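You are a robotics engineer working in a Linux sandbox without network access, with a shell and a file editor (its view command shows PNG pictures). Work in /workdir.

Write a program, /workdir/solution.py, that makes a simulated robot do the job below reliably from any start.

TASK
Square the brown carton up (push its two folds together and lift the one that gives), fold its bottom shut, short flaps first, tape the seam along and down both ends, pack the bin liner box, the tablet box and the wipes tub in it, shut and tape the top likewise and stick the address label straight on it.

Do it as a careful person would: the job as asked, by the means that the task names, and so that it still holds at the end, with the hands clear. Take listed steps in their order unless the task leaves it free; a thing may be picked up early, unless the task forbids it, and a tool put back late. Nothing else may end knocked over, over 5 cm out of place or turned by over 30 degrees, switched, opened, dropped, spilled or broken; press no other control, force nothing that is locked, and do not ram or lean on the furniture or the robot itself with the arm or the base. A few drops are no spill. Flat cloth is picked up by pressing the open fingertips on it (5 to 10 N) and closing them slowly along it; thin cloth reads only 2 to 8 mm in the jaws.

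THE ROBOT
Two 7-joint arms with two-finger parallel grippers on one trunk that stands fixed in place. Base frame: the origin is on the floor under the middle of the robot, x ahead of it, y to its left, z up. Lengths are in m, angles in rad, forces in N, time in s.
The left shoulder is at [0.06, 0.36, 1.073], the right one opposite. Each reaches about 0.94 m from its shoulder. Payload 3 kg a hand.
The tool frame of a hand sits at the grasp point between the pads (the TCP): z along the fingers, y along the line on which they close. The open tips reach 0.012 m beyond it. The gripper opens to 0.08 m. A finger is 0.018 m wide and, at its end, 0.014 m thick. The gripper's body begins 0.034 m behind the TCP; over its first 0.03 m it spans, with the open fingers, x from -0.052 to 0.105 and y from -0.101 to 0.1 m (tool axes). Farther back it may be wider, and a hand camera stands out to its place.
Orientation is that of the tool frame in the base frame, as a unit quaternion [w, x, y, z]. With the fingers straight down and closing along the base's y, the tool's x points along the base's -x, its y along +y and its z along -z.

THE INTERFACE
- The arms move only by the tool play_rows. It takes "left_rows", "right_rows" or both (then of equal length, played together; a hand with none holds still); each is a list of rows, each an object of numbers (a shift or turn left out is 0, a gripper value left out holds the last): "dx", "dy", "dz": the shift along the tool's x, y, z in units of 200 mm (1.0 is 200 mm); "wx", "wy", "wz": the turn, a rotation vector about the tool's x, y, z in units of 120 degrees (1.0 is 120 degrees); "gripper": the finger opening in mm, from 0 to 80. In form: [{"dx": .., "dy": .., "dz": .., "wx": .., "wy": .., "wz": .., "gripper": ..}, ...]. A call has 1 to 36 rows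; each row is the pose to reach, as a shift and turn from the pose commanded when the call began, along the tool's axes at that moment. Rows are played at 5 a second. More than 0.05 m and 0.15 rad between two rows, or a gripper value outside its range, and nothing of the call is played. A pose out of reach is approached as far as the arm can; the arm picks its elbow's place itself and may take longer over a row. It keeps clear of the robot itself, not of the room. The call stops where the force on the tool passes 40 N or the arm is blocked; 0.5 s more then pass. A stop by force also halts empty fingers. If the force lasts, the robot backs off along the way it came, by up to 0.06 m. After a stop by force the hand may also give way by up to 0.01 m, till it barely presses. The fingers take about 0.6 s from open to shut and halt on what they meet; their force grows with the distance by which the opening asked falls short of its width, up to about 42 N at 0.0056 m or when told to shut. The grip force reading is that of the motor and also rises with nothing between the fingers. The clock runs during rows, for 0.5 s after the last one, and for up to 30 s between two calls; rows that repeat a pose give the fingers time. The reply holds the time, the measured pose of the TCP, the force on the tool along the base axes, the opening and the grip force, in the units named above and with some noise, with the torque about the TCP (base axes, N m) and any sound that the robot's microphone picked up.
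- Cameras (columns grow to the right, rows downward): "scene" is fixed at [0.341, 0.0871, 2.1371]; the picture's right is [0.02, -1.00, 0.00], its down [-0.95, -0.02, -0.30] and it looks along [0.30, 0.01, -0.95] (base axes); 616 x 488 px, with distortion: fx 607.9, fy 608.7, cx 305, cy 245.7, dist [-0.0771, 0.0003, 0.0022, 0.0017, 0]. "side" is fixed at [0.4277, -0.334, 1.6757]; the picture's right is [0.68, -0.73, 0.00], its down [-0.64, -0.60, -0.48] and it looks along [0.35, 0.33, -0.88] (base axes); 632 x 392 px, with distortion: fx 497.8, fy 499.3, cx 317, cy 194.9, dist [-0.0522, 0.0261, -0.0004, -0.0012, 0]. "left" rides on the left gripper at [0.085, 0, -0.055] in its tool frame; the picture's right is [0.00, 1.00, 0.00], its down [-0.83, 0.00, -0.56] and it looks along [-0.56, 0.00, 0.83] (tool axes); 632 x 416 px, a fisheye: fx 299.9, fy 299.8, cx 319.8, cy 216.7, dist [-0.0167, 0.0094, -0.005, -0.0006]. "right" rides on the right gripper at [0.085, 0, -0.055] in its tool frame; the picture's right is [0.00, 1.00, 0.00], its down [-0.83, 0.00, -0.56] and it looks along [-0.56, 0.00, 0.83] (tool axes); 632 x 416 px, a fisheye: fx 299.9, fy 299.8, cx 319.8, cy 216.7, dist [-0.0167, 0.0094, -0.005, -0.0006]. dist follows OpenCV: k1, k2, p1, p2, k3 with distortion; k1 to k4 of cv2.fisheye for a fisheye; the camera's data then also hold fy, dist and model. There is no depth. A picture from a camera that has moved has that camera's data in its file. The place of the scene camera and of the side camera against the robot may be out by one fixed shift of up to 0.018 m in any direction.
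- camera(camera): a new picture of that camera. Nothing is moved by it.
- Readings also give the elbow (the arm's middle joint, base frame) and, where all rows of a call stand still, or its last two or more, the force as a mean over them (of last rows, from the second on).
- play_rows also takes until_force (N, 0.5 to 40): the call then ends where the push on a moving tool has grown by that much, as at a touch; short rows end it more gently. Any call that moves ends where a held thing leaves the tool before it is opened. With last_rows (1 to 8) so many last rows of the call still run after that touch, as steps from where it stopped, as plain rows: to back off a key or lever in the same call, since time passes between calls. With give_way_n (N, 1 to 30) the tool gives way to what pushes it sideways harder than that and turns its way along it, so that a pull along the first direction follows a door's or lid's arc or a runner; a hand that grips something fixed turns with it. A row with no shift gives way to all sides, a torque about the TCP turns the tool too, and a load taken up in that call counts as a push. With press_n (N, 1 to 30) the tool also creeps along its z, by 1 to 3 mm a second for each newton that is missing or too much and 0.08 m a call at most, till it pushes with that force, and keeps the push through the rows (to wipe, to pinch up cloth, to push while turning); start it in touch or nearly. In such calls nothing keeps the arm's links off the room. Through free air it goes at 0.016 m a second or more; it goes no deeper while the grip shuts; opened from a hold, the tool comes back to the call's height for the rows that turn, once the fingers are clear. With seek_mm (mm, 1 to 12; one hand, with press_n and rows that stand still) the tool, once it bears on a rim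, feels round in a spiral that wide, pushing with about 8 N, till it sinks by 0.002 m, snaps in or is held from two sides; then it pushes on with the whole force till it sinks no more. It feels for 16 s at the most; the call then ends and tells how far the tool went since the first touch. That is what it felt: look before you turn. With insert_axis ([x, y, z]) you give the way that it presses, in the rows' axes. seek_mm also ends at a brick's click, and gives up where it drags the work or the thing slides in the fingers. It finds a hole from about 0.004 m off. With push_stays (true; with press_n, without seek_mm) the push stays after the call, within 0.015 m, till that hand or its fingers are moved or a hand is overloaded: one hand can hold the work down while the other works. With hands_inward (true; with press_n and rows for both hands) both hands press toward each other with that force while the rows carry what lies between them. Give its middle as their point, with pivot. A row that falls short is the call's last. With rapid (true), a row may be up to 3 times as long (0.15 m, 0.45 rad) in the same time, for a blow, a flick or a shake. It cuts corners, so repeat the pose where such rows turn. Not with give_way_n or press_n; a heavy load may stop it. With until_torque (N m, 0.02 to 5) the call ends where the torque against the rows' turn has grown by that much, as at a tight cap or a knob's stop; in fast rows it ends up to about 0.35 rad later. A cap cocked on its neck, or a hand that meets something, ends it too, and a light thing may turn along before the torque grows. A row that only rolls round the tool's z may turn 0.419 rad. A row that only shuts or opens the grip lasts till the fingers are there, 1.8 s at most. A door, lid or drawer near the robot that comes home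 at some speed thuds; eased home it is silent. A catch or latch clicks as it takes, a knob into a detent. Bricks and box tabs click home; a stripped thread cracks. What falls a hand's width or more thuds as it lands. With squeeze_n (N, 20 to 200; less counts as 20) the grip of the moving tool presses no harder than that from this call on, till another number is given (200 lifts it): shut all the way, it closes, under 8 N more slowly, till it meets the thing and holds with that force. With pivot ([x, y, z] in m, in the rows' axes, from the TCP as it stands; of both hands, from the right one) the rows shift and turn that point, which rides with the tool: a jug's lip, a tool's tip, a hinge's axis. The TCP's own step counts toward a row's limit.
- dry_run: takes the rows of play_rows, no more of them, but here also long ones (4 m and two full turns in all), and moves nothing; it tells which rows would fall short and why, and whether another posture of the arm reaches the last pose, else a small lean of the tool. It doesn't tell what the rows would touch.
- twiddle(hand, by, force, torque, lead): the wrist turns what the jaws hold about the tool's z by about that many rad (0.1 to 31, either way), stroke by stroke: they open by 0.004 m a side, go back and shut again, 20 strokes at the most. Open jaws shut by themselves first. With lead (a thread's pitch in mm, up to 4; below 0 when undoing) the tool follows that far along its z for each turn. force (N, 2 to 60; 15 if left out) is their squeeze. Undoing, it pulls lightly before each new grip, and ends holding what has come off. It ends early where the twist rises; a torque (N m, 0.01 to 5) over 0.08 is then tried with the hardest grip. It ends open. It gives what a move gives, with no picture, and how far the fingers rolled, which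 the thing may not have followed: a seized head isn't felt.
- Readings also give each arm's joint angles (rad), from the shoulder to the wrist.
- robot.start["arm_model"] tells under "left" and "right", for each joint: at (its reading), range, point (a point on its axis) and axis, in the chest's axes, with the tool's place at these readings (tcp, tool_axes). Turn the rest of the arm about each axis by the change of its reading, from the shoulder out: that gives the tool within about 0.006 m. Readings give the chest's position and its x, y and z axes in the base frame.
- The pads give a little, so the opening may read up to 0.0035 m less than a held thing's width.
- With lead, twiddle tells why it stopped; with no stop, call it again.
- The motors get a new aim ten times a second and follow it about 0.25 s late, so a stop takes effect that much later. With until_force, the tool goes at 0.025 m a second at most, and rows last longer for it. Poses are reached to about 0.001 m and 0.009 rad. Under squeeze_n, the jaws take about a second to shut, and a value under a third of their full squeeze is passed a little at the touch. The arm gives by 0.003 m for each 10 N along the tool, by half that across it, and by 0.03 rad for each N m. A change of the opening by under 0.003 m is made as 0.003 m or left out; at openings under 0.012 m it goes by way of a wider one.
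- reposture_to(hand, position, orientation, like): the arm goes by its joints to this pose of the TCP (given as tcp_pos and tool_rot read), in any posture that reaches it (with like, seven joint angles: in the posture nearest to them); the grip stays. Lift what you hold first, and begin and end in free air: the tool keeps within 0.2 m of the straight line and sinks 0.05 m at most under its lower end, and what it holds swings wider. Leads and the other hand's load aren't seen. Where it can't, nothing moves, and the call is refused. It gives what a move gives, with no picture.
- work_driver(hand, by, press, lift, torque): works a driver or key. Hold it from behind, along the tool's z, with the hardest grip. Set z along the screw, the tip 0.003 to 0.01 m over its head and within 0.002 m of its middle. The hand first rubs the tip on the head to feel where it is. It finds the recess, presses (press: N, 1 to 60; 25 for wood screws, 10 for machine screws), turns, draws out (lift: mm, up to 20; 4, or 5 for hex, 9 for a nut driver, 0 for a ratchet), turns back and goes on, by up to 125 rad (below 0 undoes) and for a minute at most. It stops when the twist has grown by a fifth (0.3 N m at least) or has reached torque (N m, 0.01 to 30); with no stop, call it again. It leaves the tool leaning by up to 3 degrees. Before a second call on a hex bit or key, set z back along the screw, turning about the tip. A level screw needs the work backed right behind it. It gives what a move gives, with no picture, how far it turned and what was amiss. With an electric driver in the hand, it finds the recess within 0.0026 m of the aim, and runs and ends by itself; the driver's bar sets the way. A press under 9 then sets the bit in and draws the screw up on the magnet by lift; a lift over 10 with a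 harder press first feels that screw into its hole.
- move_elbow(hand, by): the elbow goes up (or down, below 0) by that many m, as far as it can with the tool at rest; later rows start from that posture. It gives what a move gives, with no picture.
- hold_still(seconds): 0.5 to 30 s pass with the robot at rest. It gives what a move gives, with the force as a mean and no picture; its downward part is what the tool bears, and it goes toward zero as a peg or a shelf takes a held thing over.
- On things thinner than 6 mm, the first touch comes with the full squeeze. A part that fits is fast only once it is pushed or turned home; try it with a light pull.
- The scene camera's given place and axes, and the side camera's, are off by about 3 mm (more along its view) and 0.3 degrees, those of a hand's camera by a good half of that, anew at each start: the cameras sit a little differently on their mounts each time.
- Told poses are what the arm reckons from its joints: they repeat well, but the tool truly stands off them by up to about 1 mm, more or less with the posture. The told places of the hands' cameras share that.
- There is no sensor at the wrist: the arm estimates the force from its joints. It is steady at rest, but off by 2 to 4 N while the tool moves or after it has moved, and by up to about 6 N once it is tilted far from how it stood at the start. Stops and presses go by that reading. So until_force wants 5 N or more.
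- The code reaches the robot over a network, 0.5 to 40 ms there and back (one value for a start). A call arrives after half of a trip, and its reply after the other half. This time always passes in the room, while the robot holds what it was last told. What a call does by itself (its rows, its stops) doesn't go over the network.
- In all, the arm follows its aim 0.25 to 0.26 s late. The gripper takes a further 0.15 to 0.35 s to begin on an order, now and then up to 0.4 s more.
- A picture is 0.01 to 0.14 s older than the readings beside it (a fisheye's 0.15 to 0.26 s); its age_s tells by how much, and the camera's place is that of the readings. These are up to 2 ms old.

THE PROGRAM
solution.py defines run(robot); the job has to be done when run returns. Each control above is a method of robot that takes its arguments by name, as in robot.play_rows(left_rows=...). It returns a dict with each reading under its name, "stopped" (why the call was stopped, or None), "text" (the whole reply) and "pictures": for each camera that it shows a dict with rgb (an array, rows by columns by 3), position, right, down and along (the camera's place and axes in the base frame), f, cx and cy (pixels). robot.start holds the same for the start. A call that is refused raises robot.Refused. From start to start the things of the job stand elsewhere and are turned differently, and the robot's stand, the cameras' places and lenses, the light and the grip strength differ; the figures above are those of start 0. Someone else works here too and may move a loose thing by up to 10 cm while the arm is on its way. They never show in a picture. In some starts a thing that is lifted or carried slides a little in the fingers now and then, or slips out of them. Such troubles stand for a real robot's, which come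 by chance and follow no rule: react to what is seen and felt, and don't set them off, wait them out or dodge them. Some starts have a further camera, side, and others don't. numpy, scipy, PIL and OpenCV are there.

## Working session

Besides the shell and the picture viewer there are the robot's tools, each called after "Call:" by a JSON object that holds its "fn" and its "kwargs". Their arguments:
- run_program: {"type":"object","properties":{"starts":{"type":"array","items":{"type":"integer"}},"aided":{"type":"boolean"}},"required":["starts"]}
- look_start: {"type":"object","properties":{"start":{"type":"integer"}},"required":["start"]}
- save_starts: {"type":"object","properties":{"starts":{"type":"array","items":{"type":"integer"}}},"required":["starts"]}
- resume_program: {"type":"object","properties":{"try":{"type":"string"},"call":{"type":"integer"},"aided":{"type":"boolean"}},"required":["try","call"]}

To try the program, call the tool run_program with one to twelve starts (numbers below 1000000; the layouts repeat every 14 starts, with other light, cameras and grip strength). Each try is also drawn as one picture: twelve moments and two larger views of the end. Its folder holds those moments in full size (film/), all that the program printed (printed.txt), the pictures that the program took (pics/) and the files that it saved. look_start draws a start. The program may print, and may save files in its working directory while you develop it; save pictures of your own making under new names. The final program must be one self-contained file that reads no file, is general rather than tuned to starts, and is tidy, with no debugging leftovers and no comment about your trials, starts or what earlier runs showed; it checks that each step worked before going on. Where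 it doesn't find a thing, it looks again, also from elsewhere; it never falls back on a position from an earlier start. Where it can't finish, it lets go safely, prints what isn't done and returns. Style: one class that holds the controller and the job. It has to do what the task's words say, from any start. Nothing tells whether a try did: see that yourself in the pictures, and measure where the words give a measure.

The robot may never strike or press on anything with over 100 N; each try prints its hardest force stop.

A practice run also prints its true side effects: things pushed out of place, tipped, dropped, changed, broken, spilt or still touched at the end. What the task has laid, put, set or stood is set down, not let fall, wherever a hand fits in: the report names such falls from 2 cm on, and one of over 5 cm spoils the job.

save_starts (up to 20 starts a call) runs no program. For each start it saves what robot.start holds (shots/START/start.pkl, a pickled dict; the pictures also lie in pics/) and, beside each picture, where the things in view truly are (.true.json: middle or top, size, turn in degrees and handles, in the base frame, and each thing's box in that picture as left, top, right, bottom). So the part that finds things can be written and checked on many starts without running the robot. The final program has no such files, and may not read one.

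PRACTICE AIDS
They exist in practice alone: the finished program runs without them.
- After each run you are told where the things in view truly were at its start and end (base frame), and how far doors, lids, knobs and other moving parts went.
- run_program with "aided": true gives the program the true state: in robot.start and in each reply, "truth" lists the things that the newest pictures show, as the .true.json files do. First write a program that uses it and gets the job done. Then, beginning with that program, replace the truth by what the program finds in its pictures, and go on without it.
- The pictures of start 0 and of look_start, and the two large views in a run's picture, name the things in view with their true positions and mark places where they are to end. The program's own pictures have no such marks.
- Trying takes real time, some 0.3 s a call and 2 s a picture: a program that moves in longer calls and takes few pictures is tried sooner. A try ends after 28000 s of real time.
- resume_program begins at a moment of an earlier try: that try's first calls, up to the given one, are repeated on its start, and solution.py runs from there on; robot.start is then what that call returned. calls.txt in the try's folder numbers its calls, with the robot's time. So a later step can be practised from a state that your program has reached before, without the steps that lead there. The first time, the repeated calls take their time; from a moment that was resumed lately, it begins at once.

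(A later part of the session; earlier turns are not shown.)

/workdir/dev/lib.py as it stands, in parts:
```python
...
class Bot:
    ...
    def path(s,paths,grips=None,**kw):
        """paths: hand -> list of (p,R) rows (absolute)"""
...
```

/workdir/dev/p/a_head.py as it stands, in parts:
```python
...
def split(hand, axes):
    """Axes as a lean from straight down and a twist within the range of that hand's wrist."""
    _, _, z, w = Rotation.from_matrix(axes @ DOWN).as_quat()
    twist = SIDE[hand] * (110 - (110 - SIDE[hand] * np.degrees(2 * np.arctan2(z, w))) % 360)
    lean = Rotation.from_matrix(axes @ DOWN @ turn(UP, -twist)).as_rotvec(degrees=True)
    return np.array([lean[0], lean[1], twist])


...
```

```bash
cd /workdir/dev; cmp ../solution.py final_089.py && echo same; cat fin.py; python3 fin.py 093_start149 093_start150 093_start151 093_start152 093_start153; cp v.png m1.png; python3 fin.py 093_start154 093_start155 093_start156 093_start157 093_start158; cp v.png m2.png; cd ..; for n in 149 150 151 152 153 154 155 156 157 158; do echo $n $(grep -c reposture runs/093_start$n/calls.txt) $(cat runs/093_start$n/printed.txt | tr '\n' '|'); done
```

```text
same
"""fin.py RUNPREFIX starts... : contact sheet of the tape checks and the label in unaided runs"""
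import sys,glob,json,cv2,numpy as np
rows=[]
for d in sys.argv[1:]:
    d='/workdir/runs/'+d
    fs=sorted(glob.glob(d+'/pics/*.png'))
    js=[json.load(open(f[:-4]+'.json')) for f in fs]
    near=[i for i,(f,j) in enumerate(zip(fs,js)) if i>3 and f.endswith('right.png') and j['position'][0]<0.455 and j['position'][1]>-0.2 and fs[i+1].endswith('right.png') and js[i+1]['position'][0]>0.78]
    bot=[i for i in near if js[i]['position'][2]>1.05]; top=[i for i in near if js[i]['position'][2]<=1.05]
    print(d[-12:],len(bot),len(top),len(fs))
    t=[]
    def crop(i,box):
        im=cv2.imread(fs[i])[box[1]:box[3],box[0]:box[2]]; return cv2.resize(im,(250,200),interpolation=cv2.INTER_AREA)
    for g in (bot,top):
        if g: t+=[crop(g[-1],(130,30,480,310)),crop(g[-1]+1,(130,30,480,310))]
        else: t+=[np.zeros((200,250,3),np.uint8)]*2
    last=sorted(glob.glob(d+'/film/*.png'))[-1]; im=cv2.imread(last); h,w=im.shape[:2]
    t.append(cv2.resize(im[int(h*.3):int(h*.8),int(w*.3):int(w*.8)],(250,200),interpolation=cv2.INTER_AREA))
    r=np.hstack(t); cv2.putText(r,d.split('start')[-1],(4,18),0,0.6,(0,0,255),2); rows.append(r)
cv2.imwrite('/workdir/dev/v.png',np.vstack(rows))
093_start149 1 1 113
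093_start150 1 1 124
093_start151 1 1 108
093_start152 1 1 125
093_start153 1 1 114
093_start154 1 1 108
093_start155 1 1 128
093_start156 1 1 111
093_start157 1 1 111
093_start158 1 1 113
149 0 The carton is packed, taped and labelled.|
150 6 The carton is packed, taped and labelled.|
151 0 The carton is packed, taped and labelled.|
152 4 The carton is packed, taped and labelled.|
153 0 The carton is packed, taped and labelled.|
154 0 The carton is packed, taped and labelled.|
155 4 The carton is packed, taped and labelled.|
156 0 The carton is packed, taped and labelled.|
157 0 The carton is packed, taped and labelled.|
158 0 The carton is packed, taped and labelled.|
```

View /workdir/dev/m1.png

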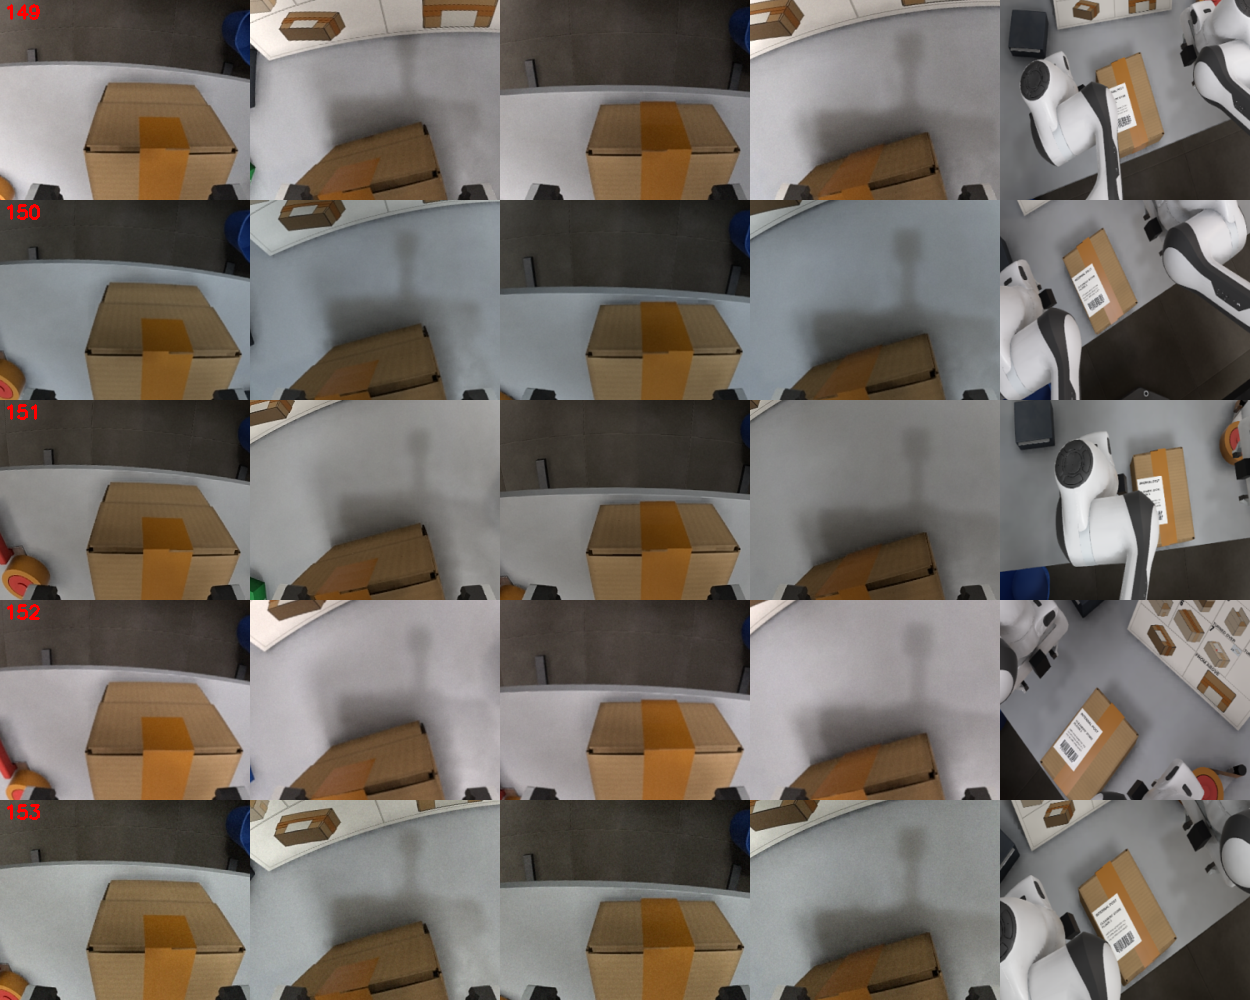

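View /workdir/dev/m2.png

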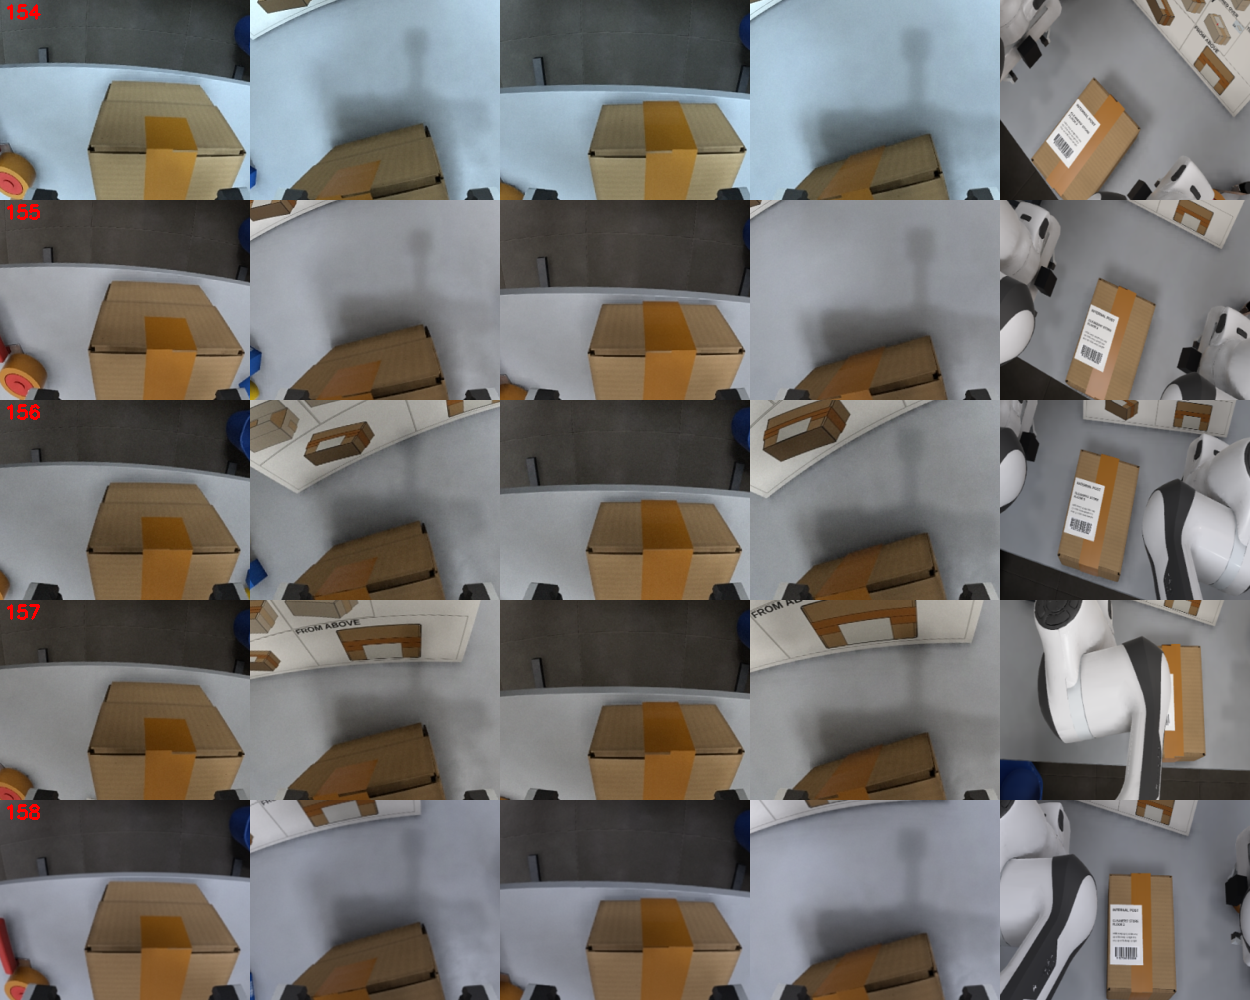

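```bash
cd /workdir; for n in 150 152 155; do echo == $n; grep -n reposture runs/093_start$n/calls.txt | cut -c1-160; ls runs/093_start$n; done; ls -d runs/089_start132; grep -n reposture runs/089_start132/calls.txt | cut -c1-160; head -5 runs/093_start150/calls.txt | cut -c1-200; ls runs/093_start150/pics | head
```

```text
== 150
237:237 556.1 s reposture_to
238:238 557.0 s reposture_to
258:258 599.4 s reposture_to
259:259 600.1 s reposture_to
277:277 638.1 s reposture_to
278:278 638.9 s reposture_to
calls.txt
film
film.png
pics
printed.txt
solution.py
== 152
33:33 54.6 s reposture_to
34:34 55.5 s reposture_to
156:156 366.6 s reposture_to
157:157 368.3 s reposture_to
calls.txt
film
film.png
pics
printed.txt
solution.py
== 155
236:236 570.0 s reposture_to
237:237 571.4 s reposture_to
349:349 849.5 s reposture_to
350:350 851.1 s reposture_to
calls.txt
film
film.png
pics
printed.txt
solution.py
runs/089_start132
152:152 374.7 s reposture_to
153:153 375.9 s reposture_to
1 4.2 s play_rows
2 4.2 s camera
3 4.2 s camera
4 8.5 s play_rows
5 8.6 s camera
000_left.json
000_left.png
000_right.json
000_right.png
000_scene.json
000_scene.png
000_side.json
000_side.png
002_left.json
002_left.png
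```

```bash
cd /workdir/dev; cat > rt.py <<'E'
import sys,glob,cv2,os,numpy as np
rows=[]
for a in sys.argv[1:]:
    d,c=a.split(':'); c=int(c)
    fs=sorted(glob.glob(f'/workdir/runs/{d}/pics/*.png'))
    n=lambda f:int(os.path.basename(f)[:3])
    b=[f for f in fs if n(f)<c][-3:]; af=[f for f in fs if n(f)>c][:3]
    t=[]
    for f in b+af:
        im=cv2.resize(cv2.imread(f),(300,210),interpolation=cv2.INTER_AREA)
        cv2.putText(im,d[-3:]+' '+os.path.basename(f)[:-4],(4,18),0,0.55,(0,0,255),2); t.append(im)
    rows.append(np.hstack(t))
cv2.imwrite('v.png',np.vstack(rows))
E
python3 rt.py 093_start150:237 093_start150:258 093_start150:277 089_start132:152; cp v.png m1.png
python3 rt.py 093_start152:33 093_start152:156 093_start155:236 093_start155:349; cp v.png m2.png
cd ..; sed -n 222,240p runs/093_start150/calls.txt | tr '\n' ';'; echo; sed -n 20,36p runs/093_start152/calls.txt | tr '\n' ';'; echo; sed -n 140,160p runs/093_start152/calls.txt | tr '\n' ';'; echo; sed -n 335,355p runs/093_start155/calls.txt | tr '\n' ';'
```

```text
222 531.0 s play_rows;223 533.5 s play_rows;224 534.6 s play_rows;225 535.9 s play_rows;226 538.9 s play_rows;227 538.9 s camera;228 540.3 s play_rows;229 542.7 s play_rows;230 544.6 s play_rows;231 546.2 s play_rows;232 548.8 s play_rows;233 549.9 s play_rows;234 550.6 s play_rows;235 552.3 s play_rows;236 554.9 s play_rows;237 556.1 s reposture_to;238 557.0 s reposture_to;239 561.7 s play_rows;240 561.8 s camera;
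20 35.1 s play_rows;21 37.0 s play_rows;22 37.0 s camera;23 39.4 s play_rows;24 39.4 s camera;25 41.7 s play_rows;26 44.0 s play_rows;27 45.9 s play_rows;28 47.8 s play_rows;29 48.9 s play_rows;30 49.6 s play_rows;31 51.3 s play_rows;32 53.8 s play_rows;33 54.6 s reposture_to;34 55.5 s reposture_to;35 60.1 s play_rows;36 60.1 s camera;
140 340.9 s play_rows;141 342.1 s play_rows;142 343.5 s play_rows;143 344.6 s play_rows;144 344.6 s camera;145 344.6 s camera;146 349.4 s play_rows;147 349.4 s camera;148 351.2 s play_rows;149 354.1 s play_rows;150 355.0 s play_rows;151 357.0 s play_rows;152 358.6 s play_rows;153 359.7 s play_rows;154 361.4 s play_rows;155 365.7 s play_rows;156 366.6 s reposture_to;157 368.3 s reposture_to;158 373.2 s play_rows;159 373.2 s camera;160 373.2 s camera;
335 824.2 s play_rows;336 825.3 s play_rows;337 825.3 s camera;338 825.3 s camera;339 829.4 s play_rows;340 829.5 s camera;341 831.3 s play_rows;342 834.3 s play_rows;343 835.4 s play_rows;344 838.7 s play_rows;345 840.2 s play_rows;346 841.3 s play_rows;347 843.0 s play_rows;348 847.4 s play_rows;349 849.5 s reposture_to;350 851.1 s reposture_to;351 856.0 s play_rows;352 856.0 s camera;353 856.0 s camera;354 860.9 s play_rows;355 860.9 s camera;
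```

View /workdir/dev/m1.png

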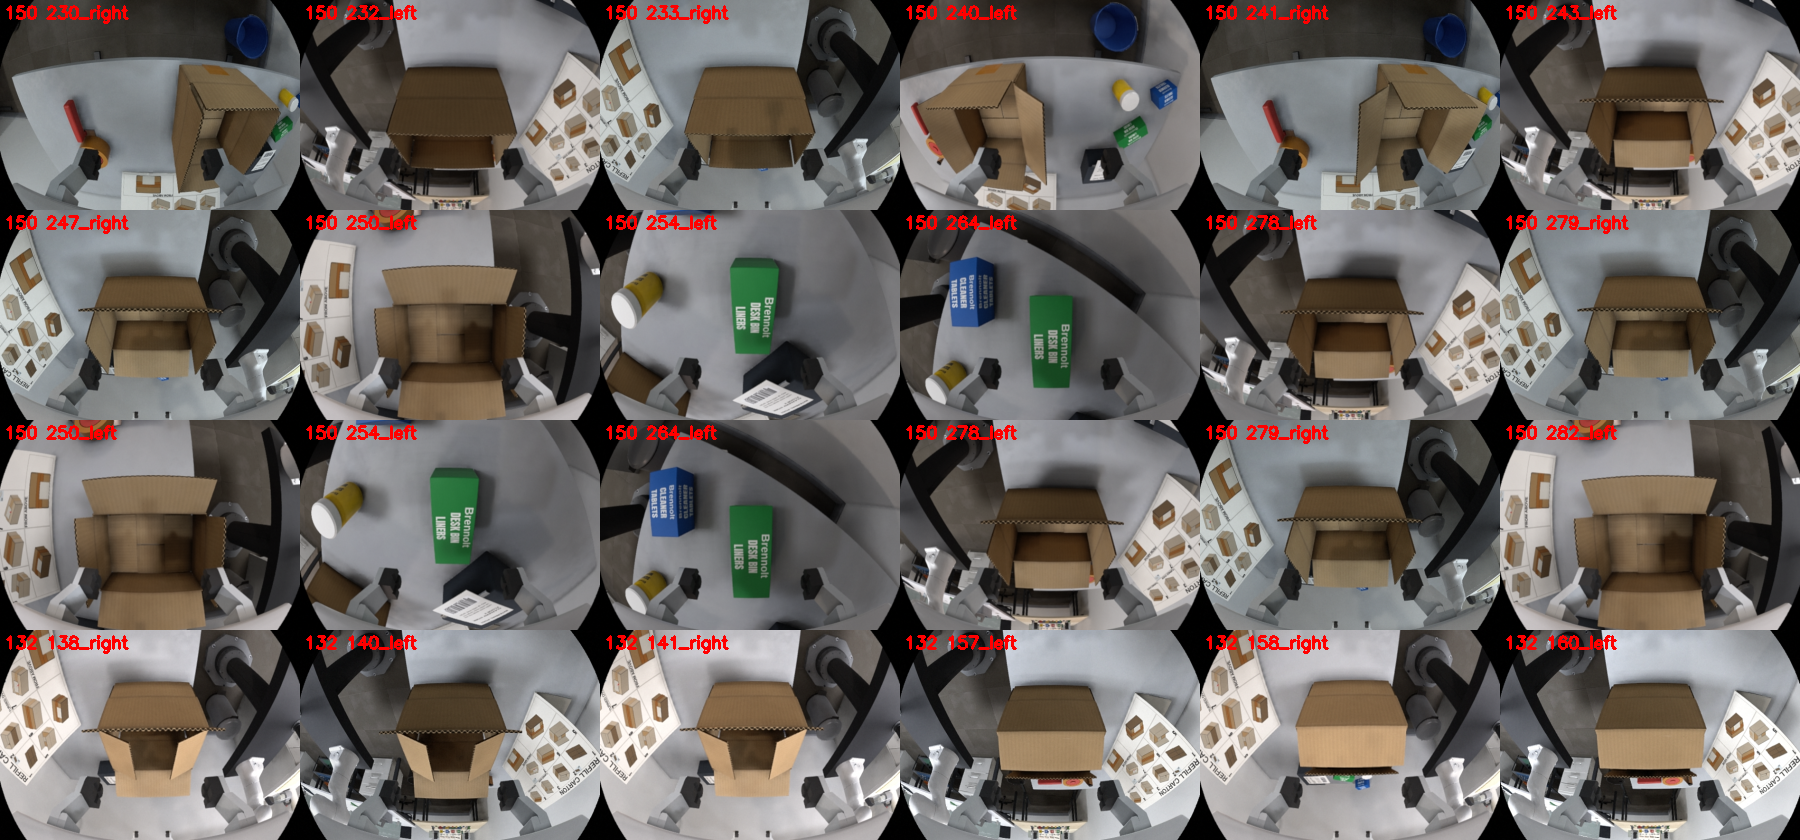

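View /workdir/dev/m2.png

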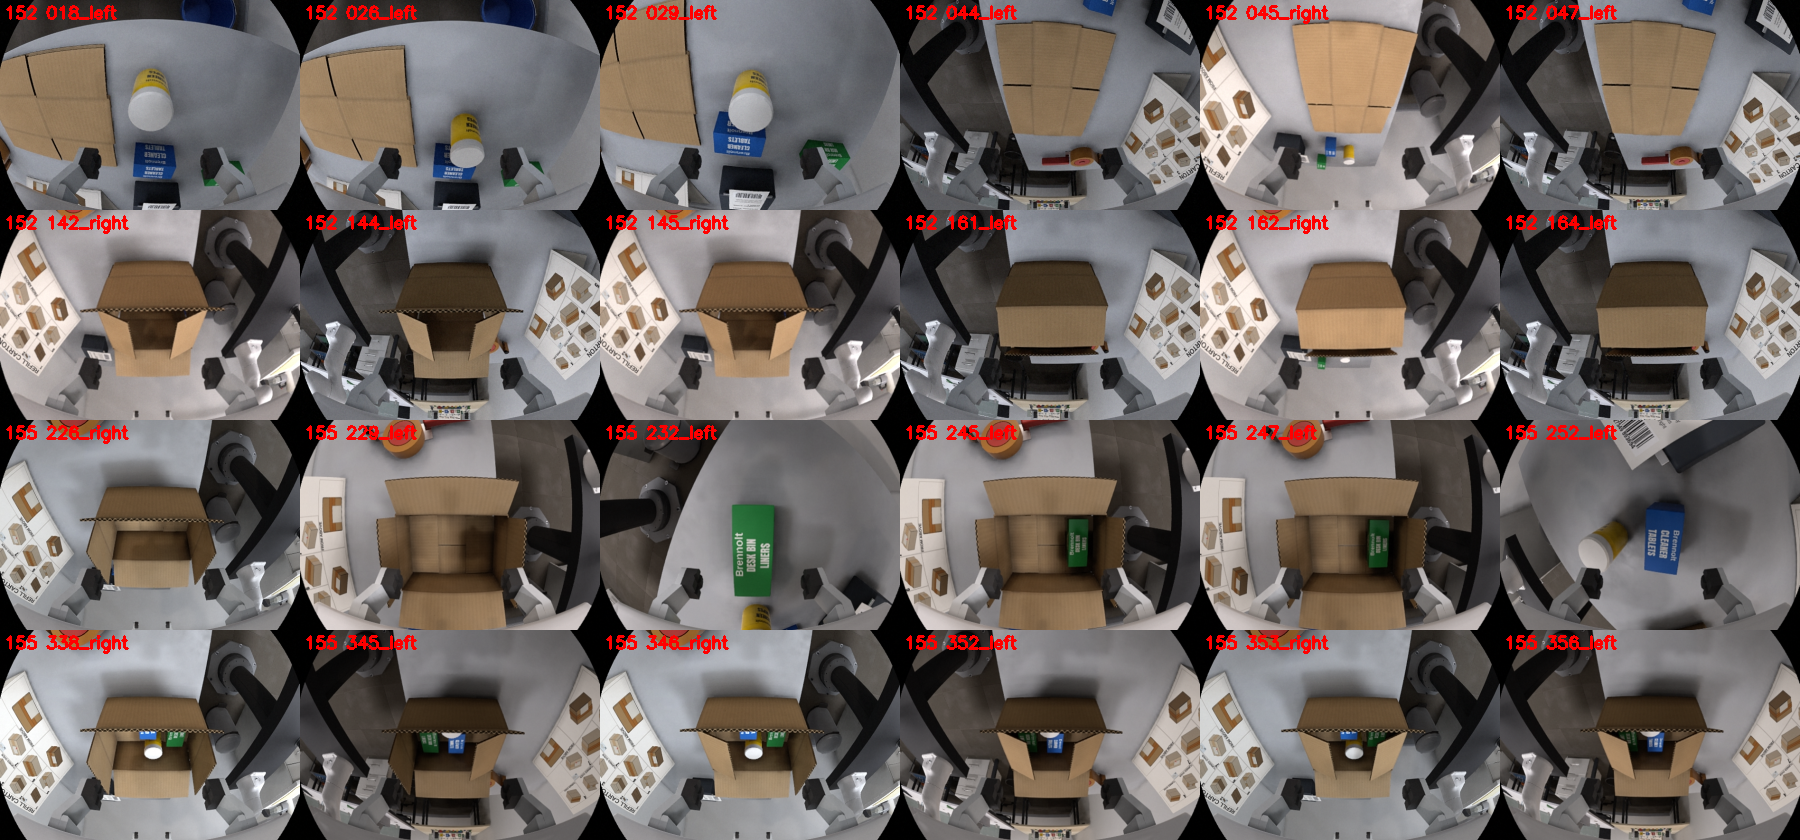

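```bash
cd /workdir/dev; cat ../runs/093_start150/pics/254_left.json; echo; cat > rt.py <<'E'
import sys,glob,cv2,os,numpy as np
rows=[]
for a in sys.argv[1:]:
    d,c=a.split(':'); c=int(c)
    fs=[f for f in sorted(glob.glob(f'/workdir/runs/{d}/pics/*.png')) if not os.path.basename(f).startswith('000')]
    cams=[(int(l.split()[0]),l.split()[1]) for l in open(f'/workdir/runs/{d}/calls.txt') if l.split()[-1]=='camera']
    print(d,len(fs),len(cams))
    z=list(zip(cams,fs))
    b=[x for x in z if x[0][0]<c][-2:]; af=[x for x in z if x[0][0]>c][:4]
    t=[]
    for (k,tt),f in b+af:
        im=cv2.resize(cv2.imread(f),(300,210),interpolation=cv2.INTER_AREA)
        cv2.putText(im,f'{d[-3:]} c{k} {tt}s '+os.path.basename(f)[4:-4],(4,18),0,0.55,(0,0,255),2); t.append(im)
    rows.append(np.hstack(t))
cv2.imwrite('v.png',np.vstack(rows))
E
python3 rt.py 093_start150:237 093_start150:258 093_start150:277 089_start132:152; cp v.png m1.png
python3 rt.py 093_start152:33 093_start152:156 093_start155:236 093_start155:349; cp v.png m2.png
```

```text
{"position": [0.6869, 0.3995, 0.9203], "right": [0.7879, 0.6158, -0.0013], "down": [0.5096, -0.6507, 0.5629], "along": [0.3458, -0.4441, -0.8265], "f": 299.9, "cx": 319.8, "cy": 216.7, "fy": 299.8, "dist": [-0.0167, 0.0094, -0.005, -0.0006], "model": "fisheye", "age_s": 0.205}
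093_start150 120 120
093_start150 120 120
093_start150 120 120
089_start132 121 121
093_start152 121 121
093_start152 121 121
093_start155 124 124
093_start155 124 124
```

View /workdir/dev/m1.png

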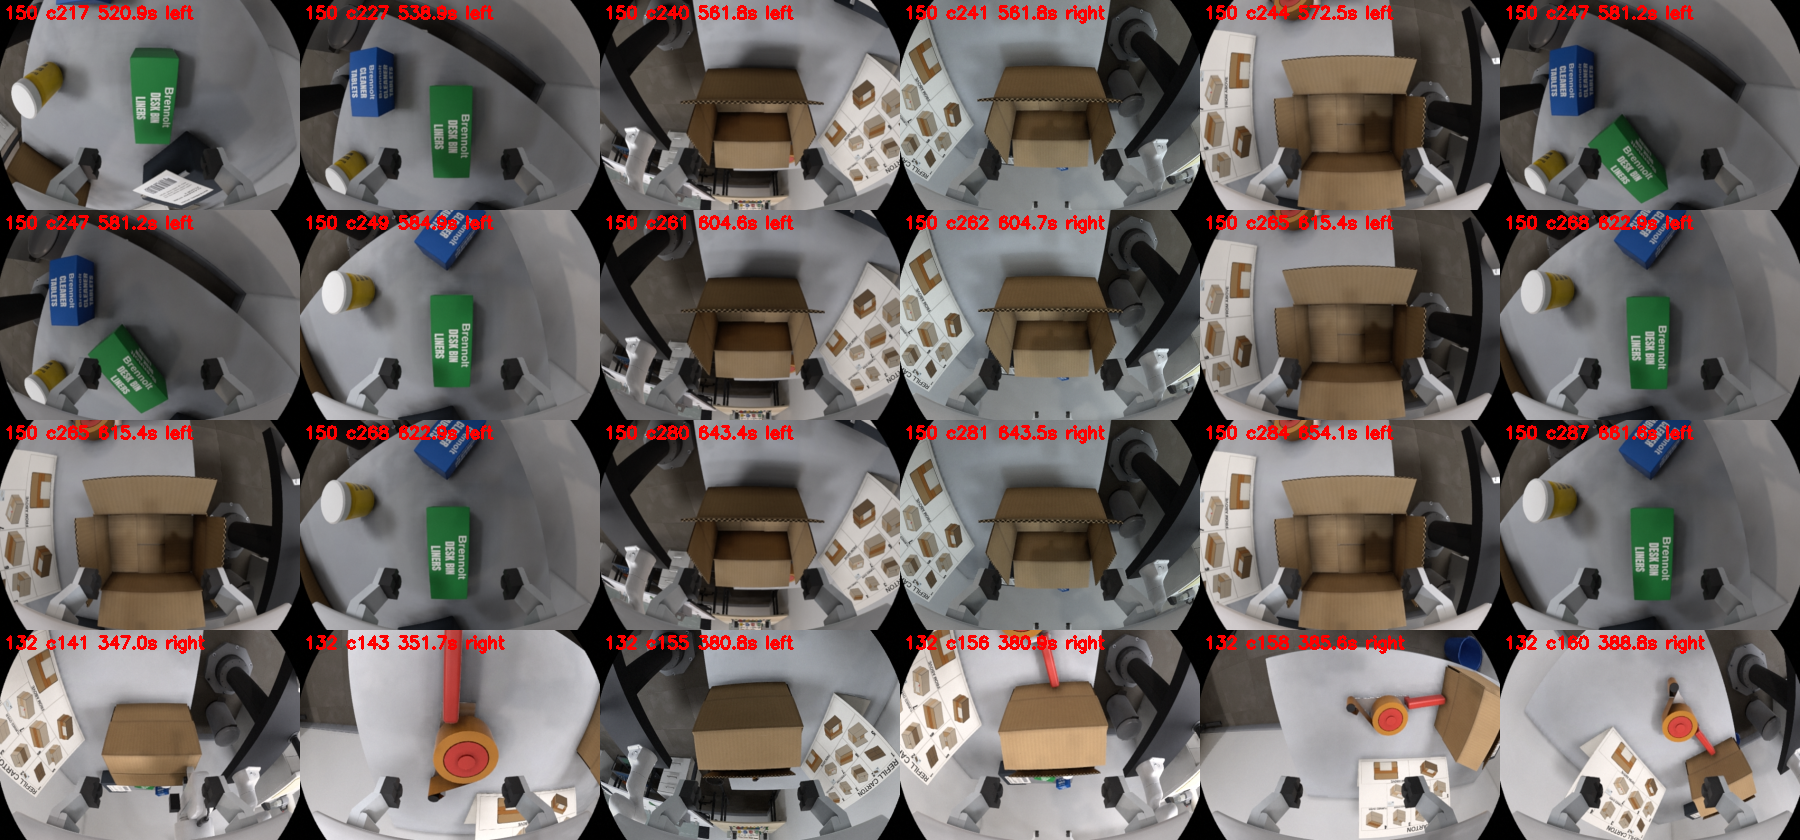

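View /workdir/dev/m2.png

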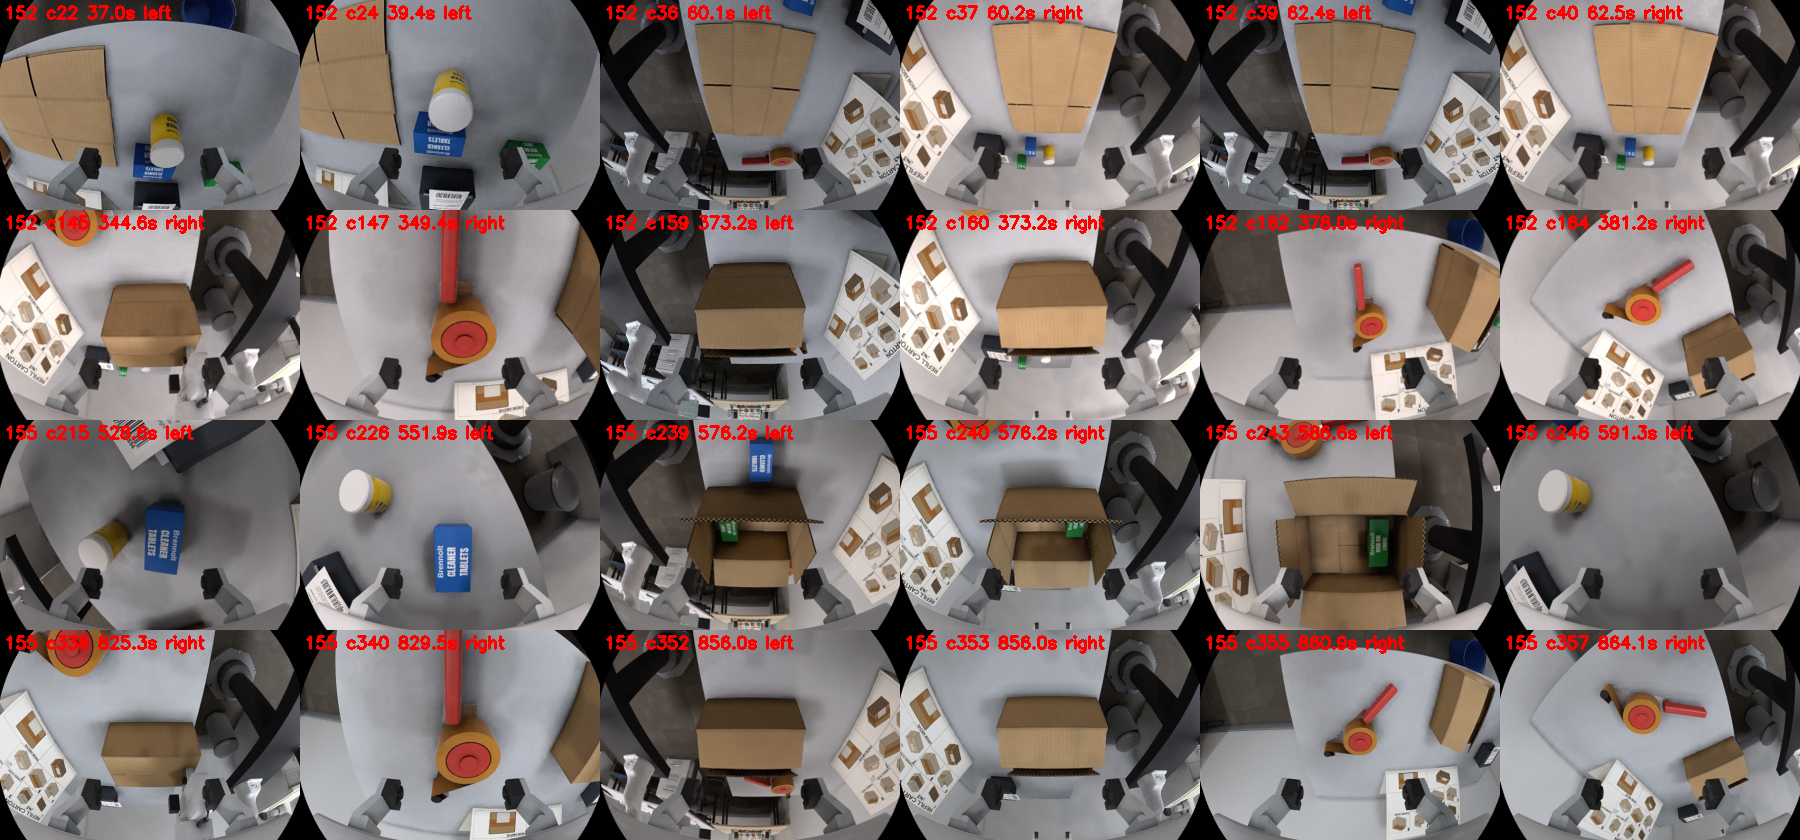

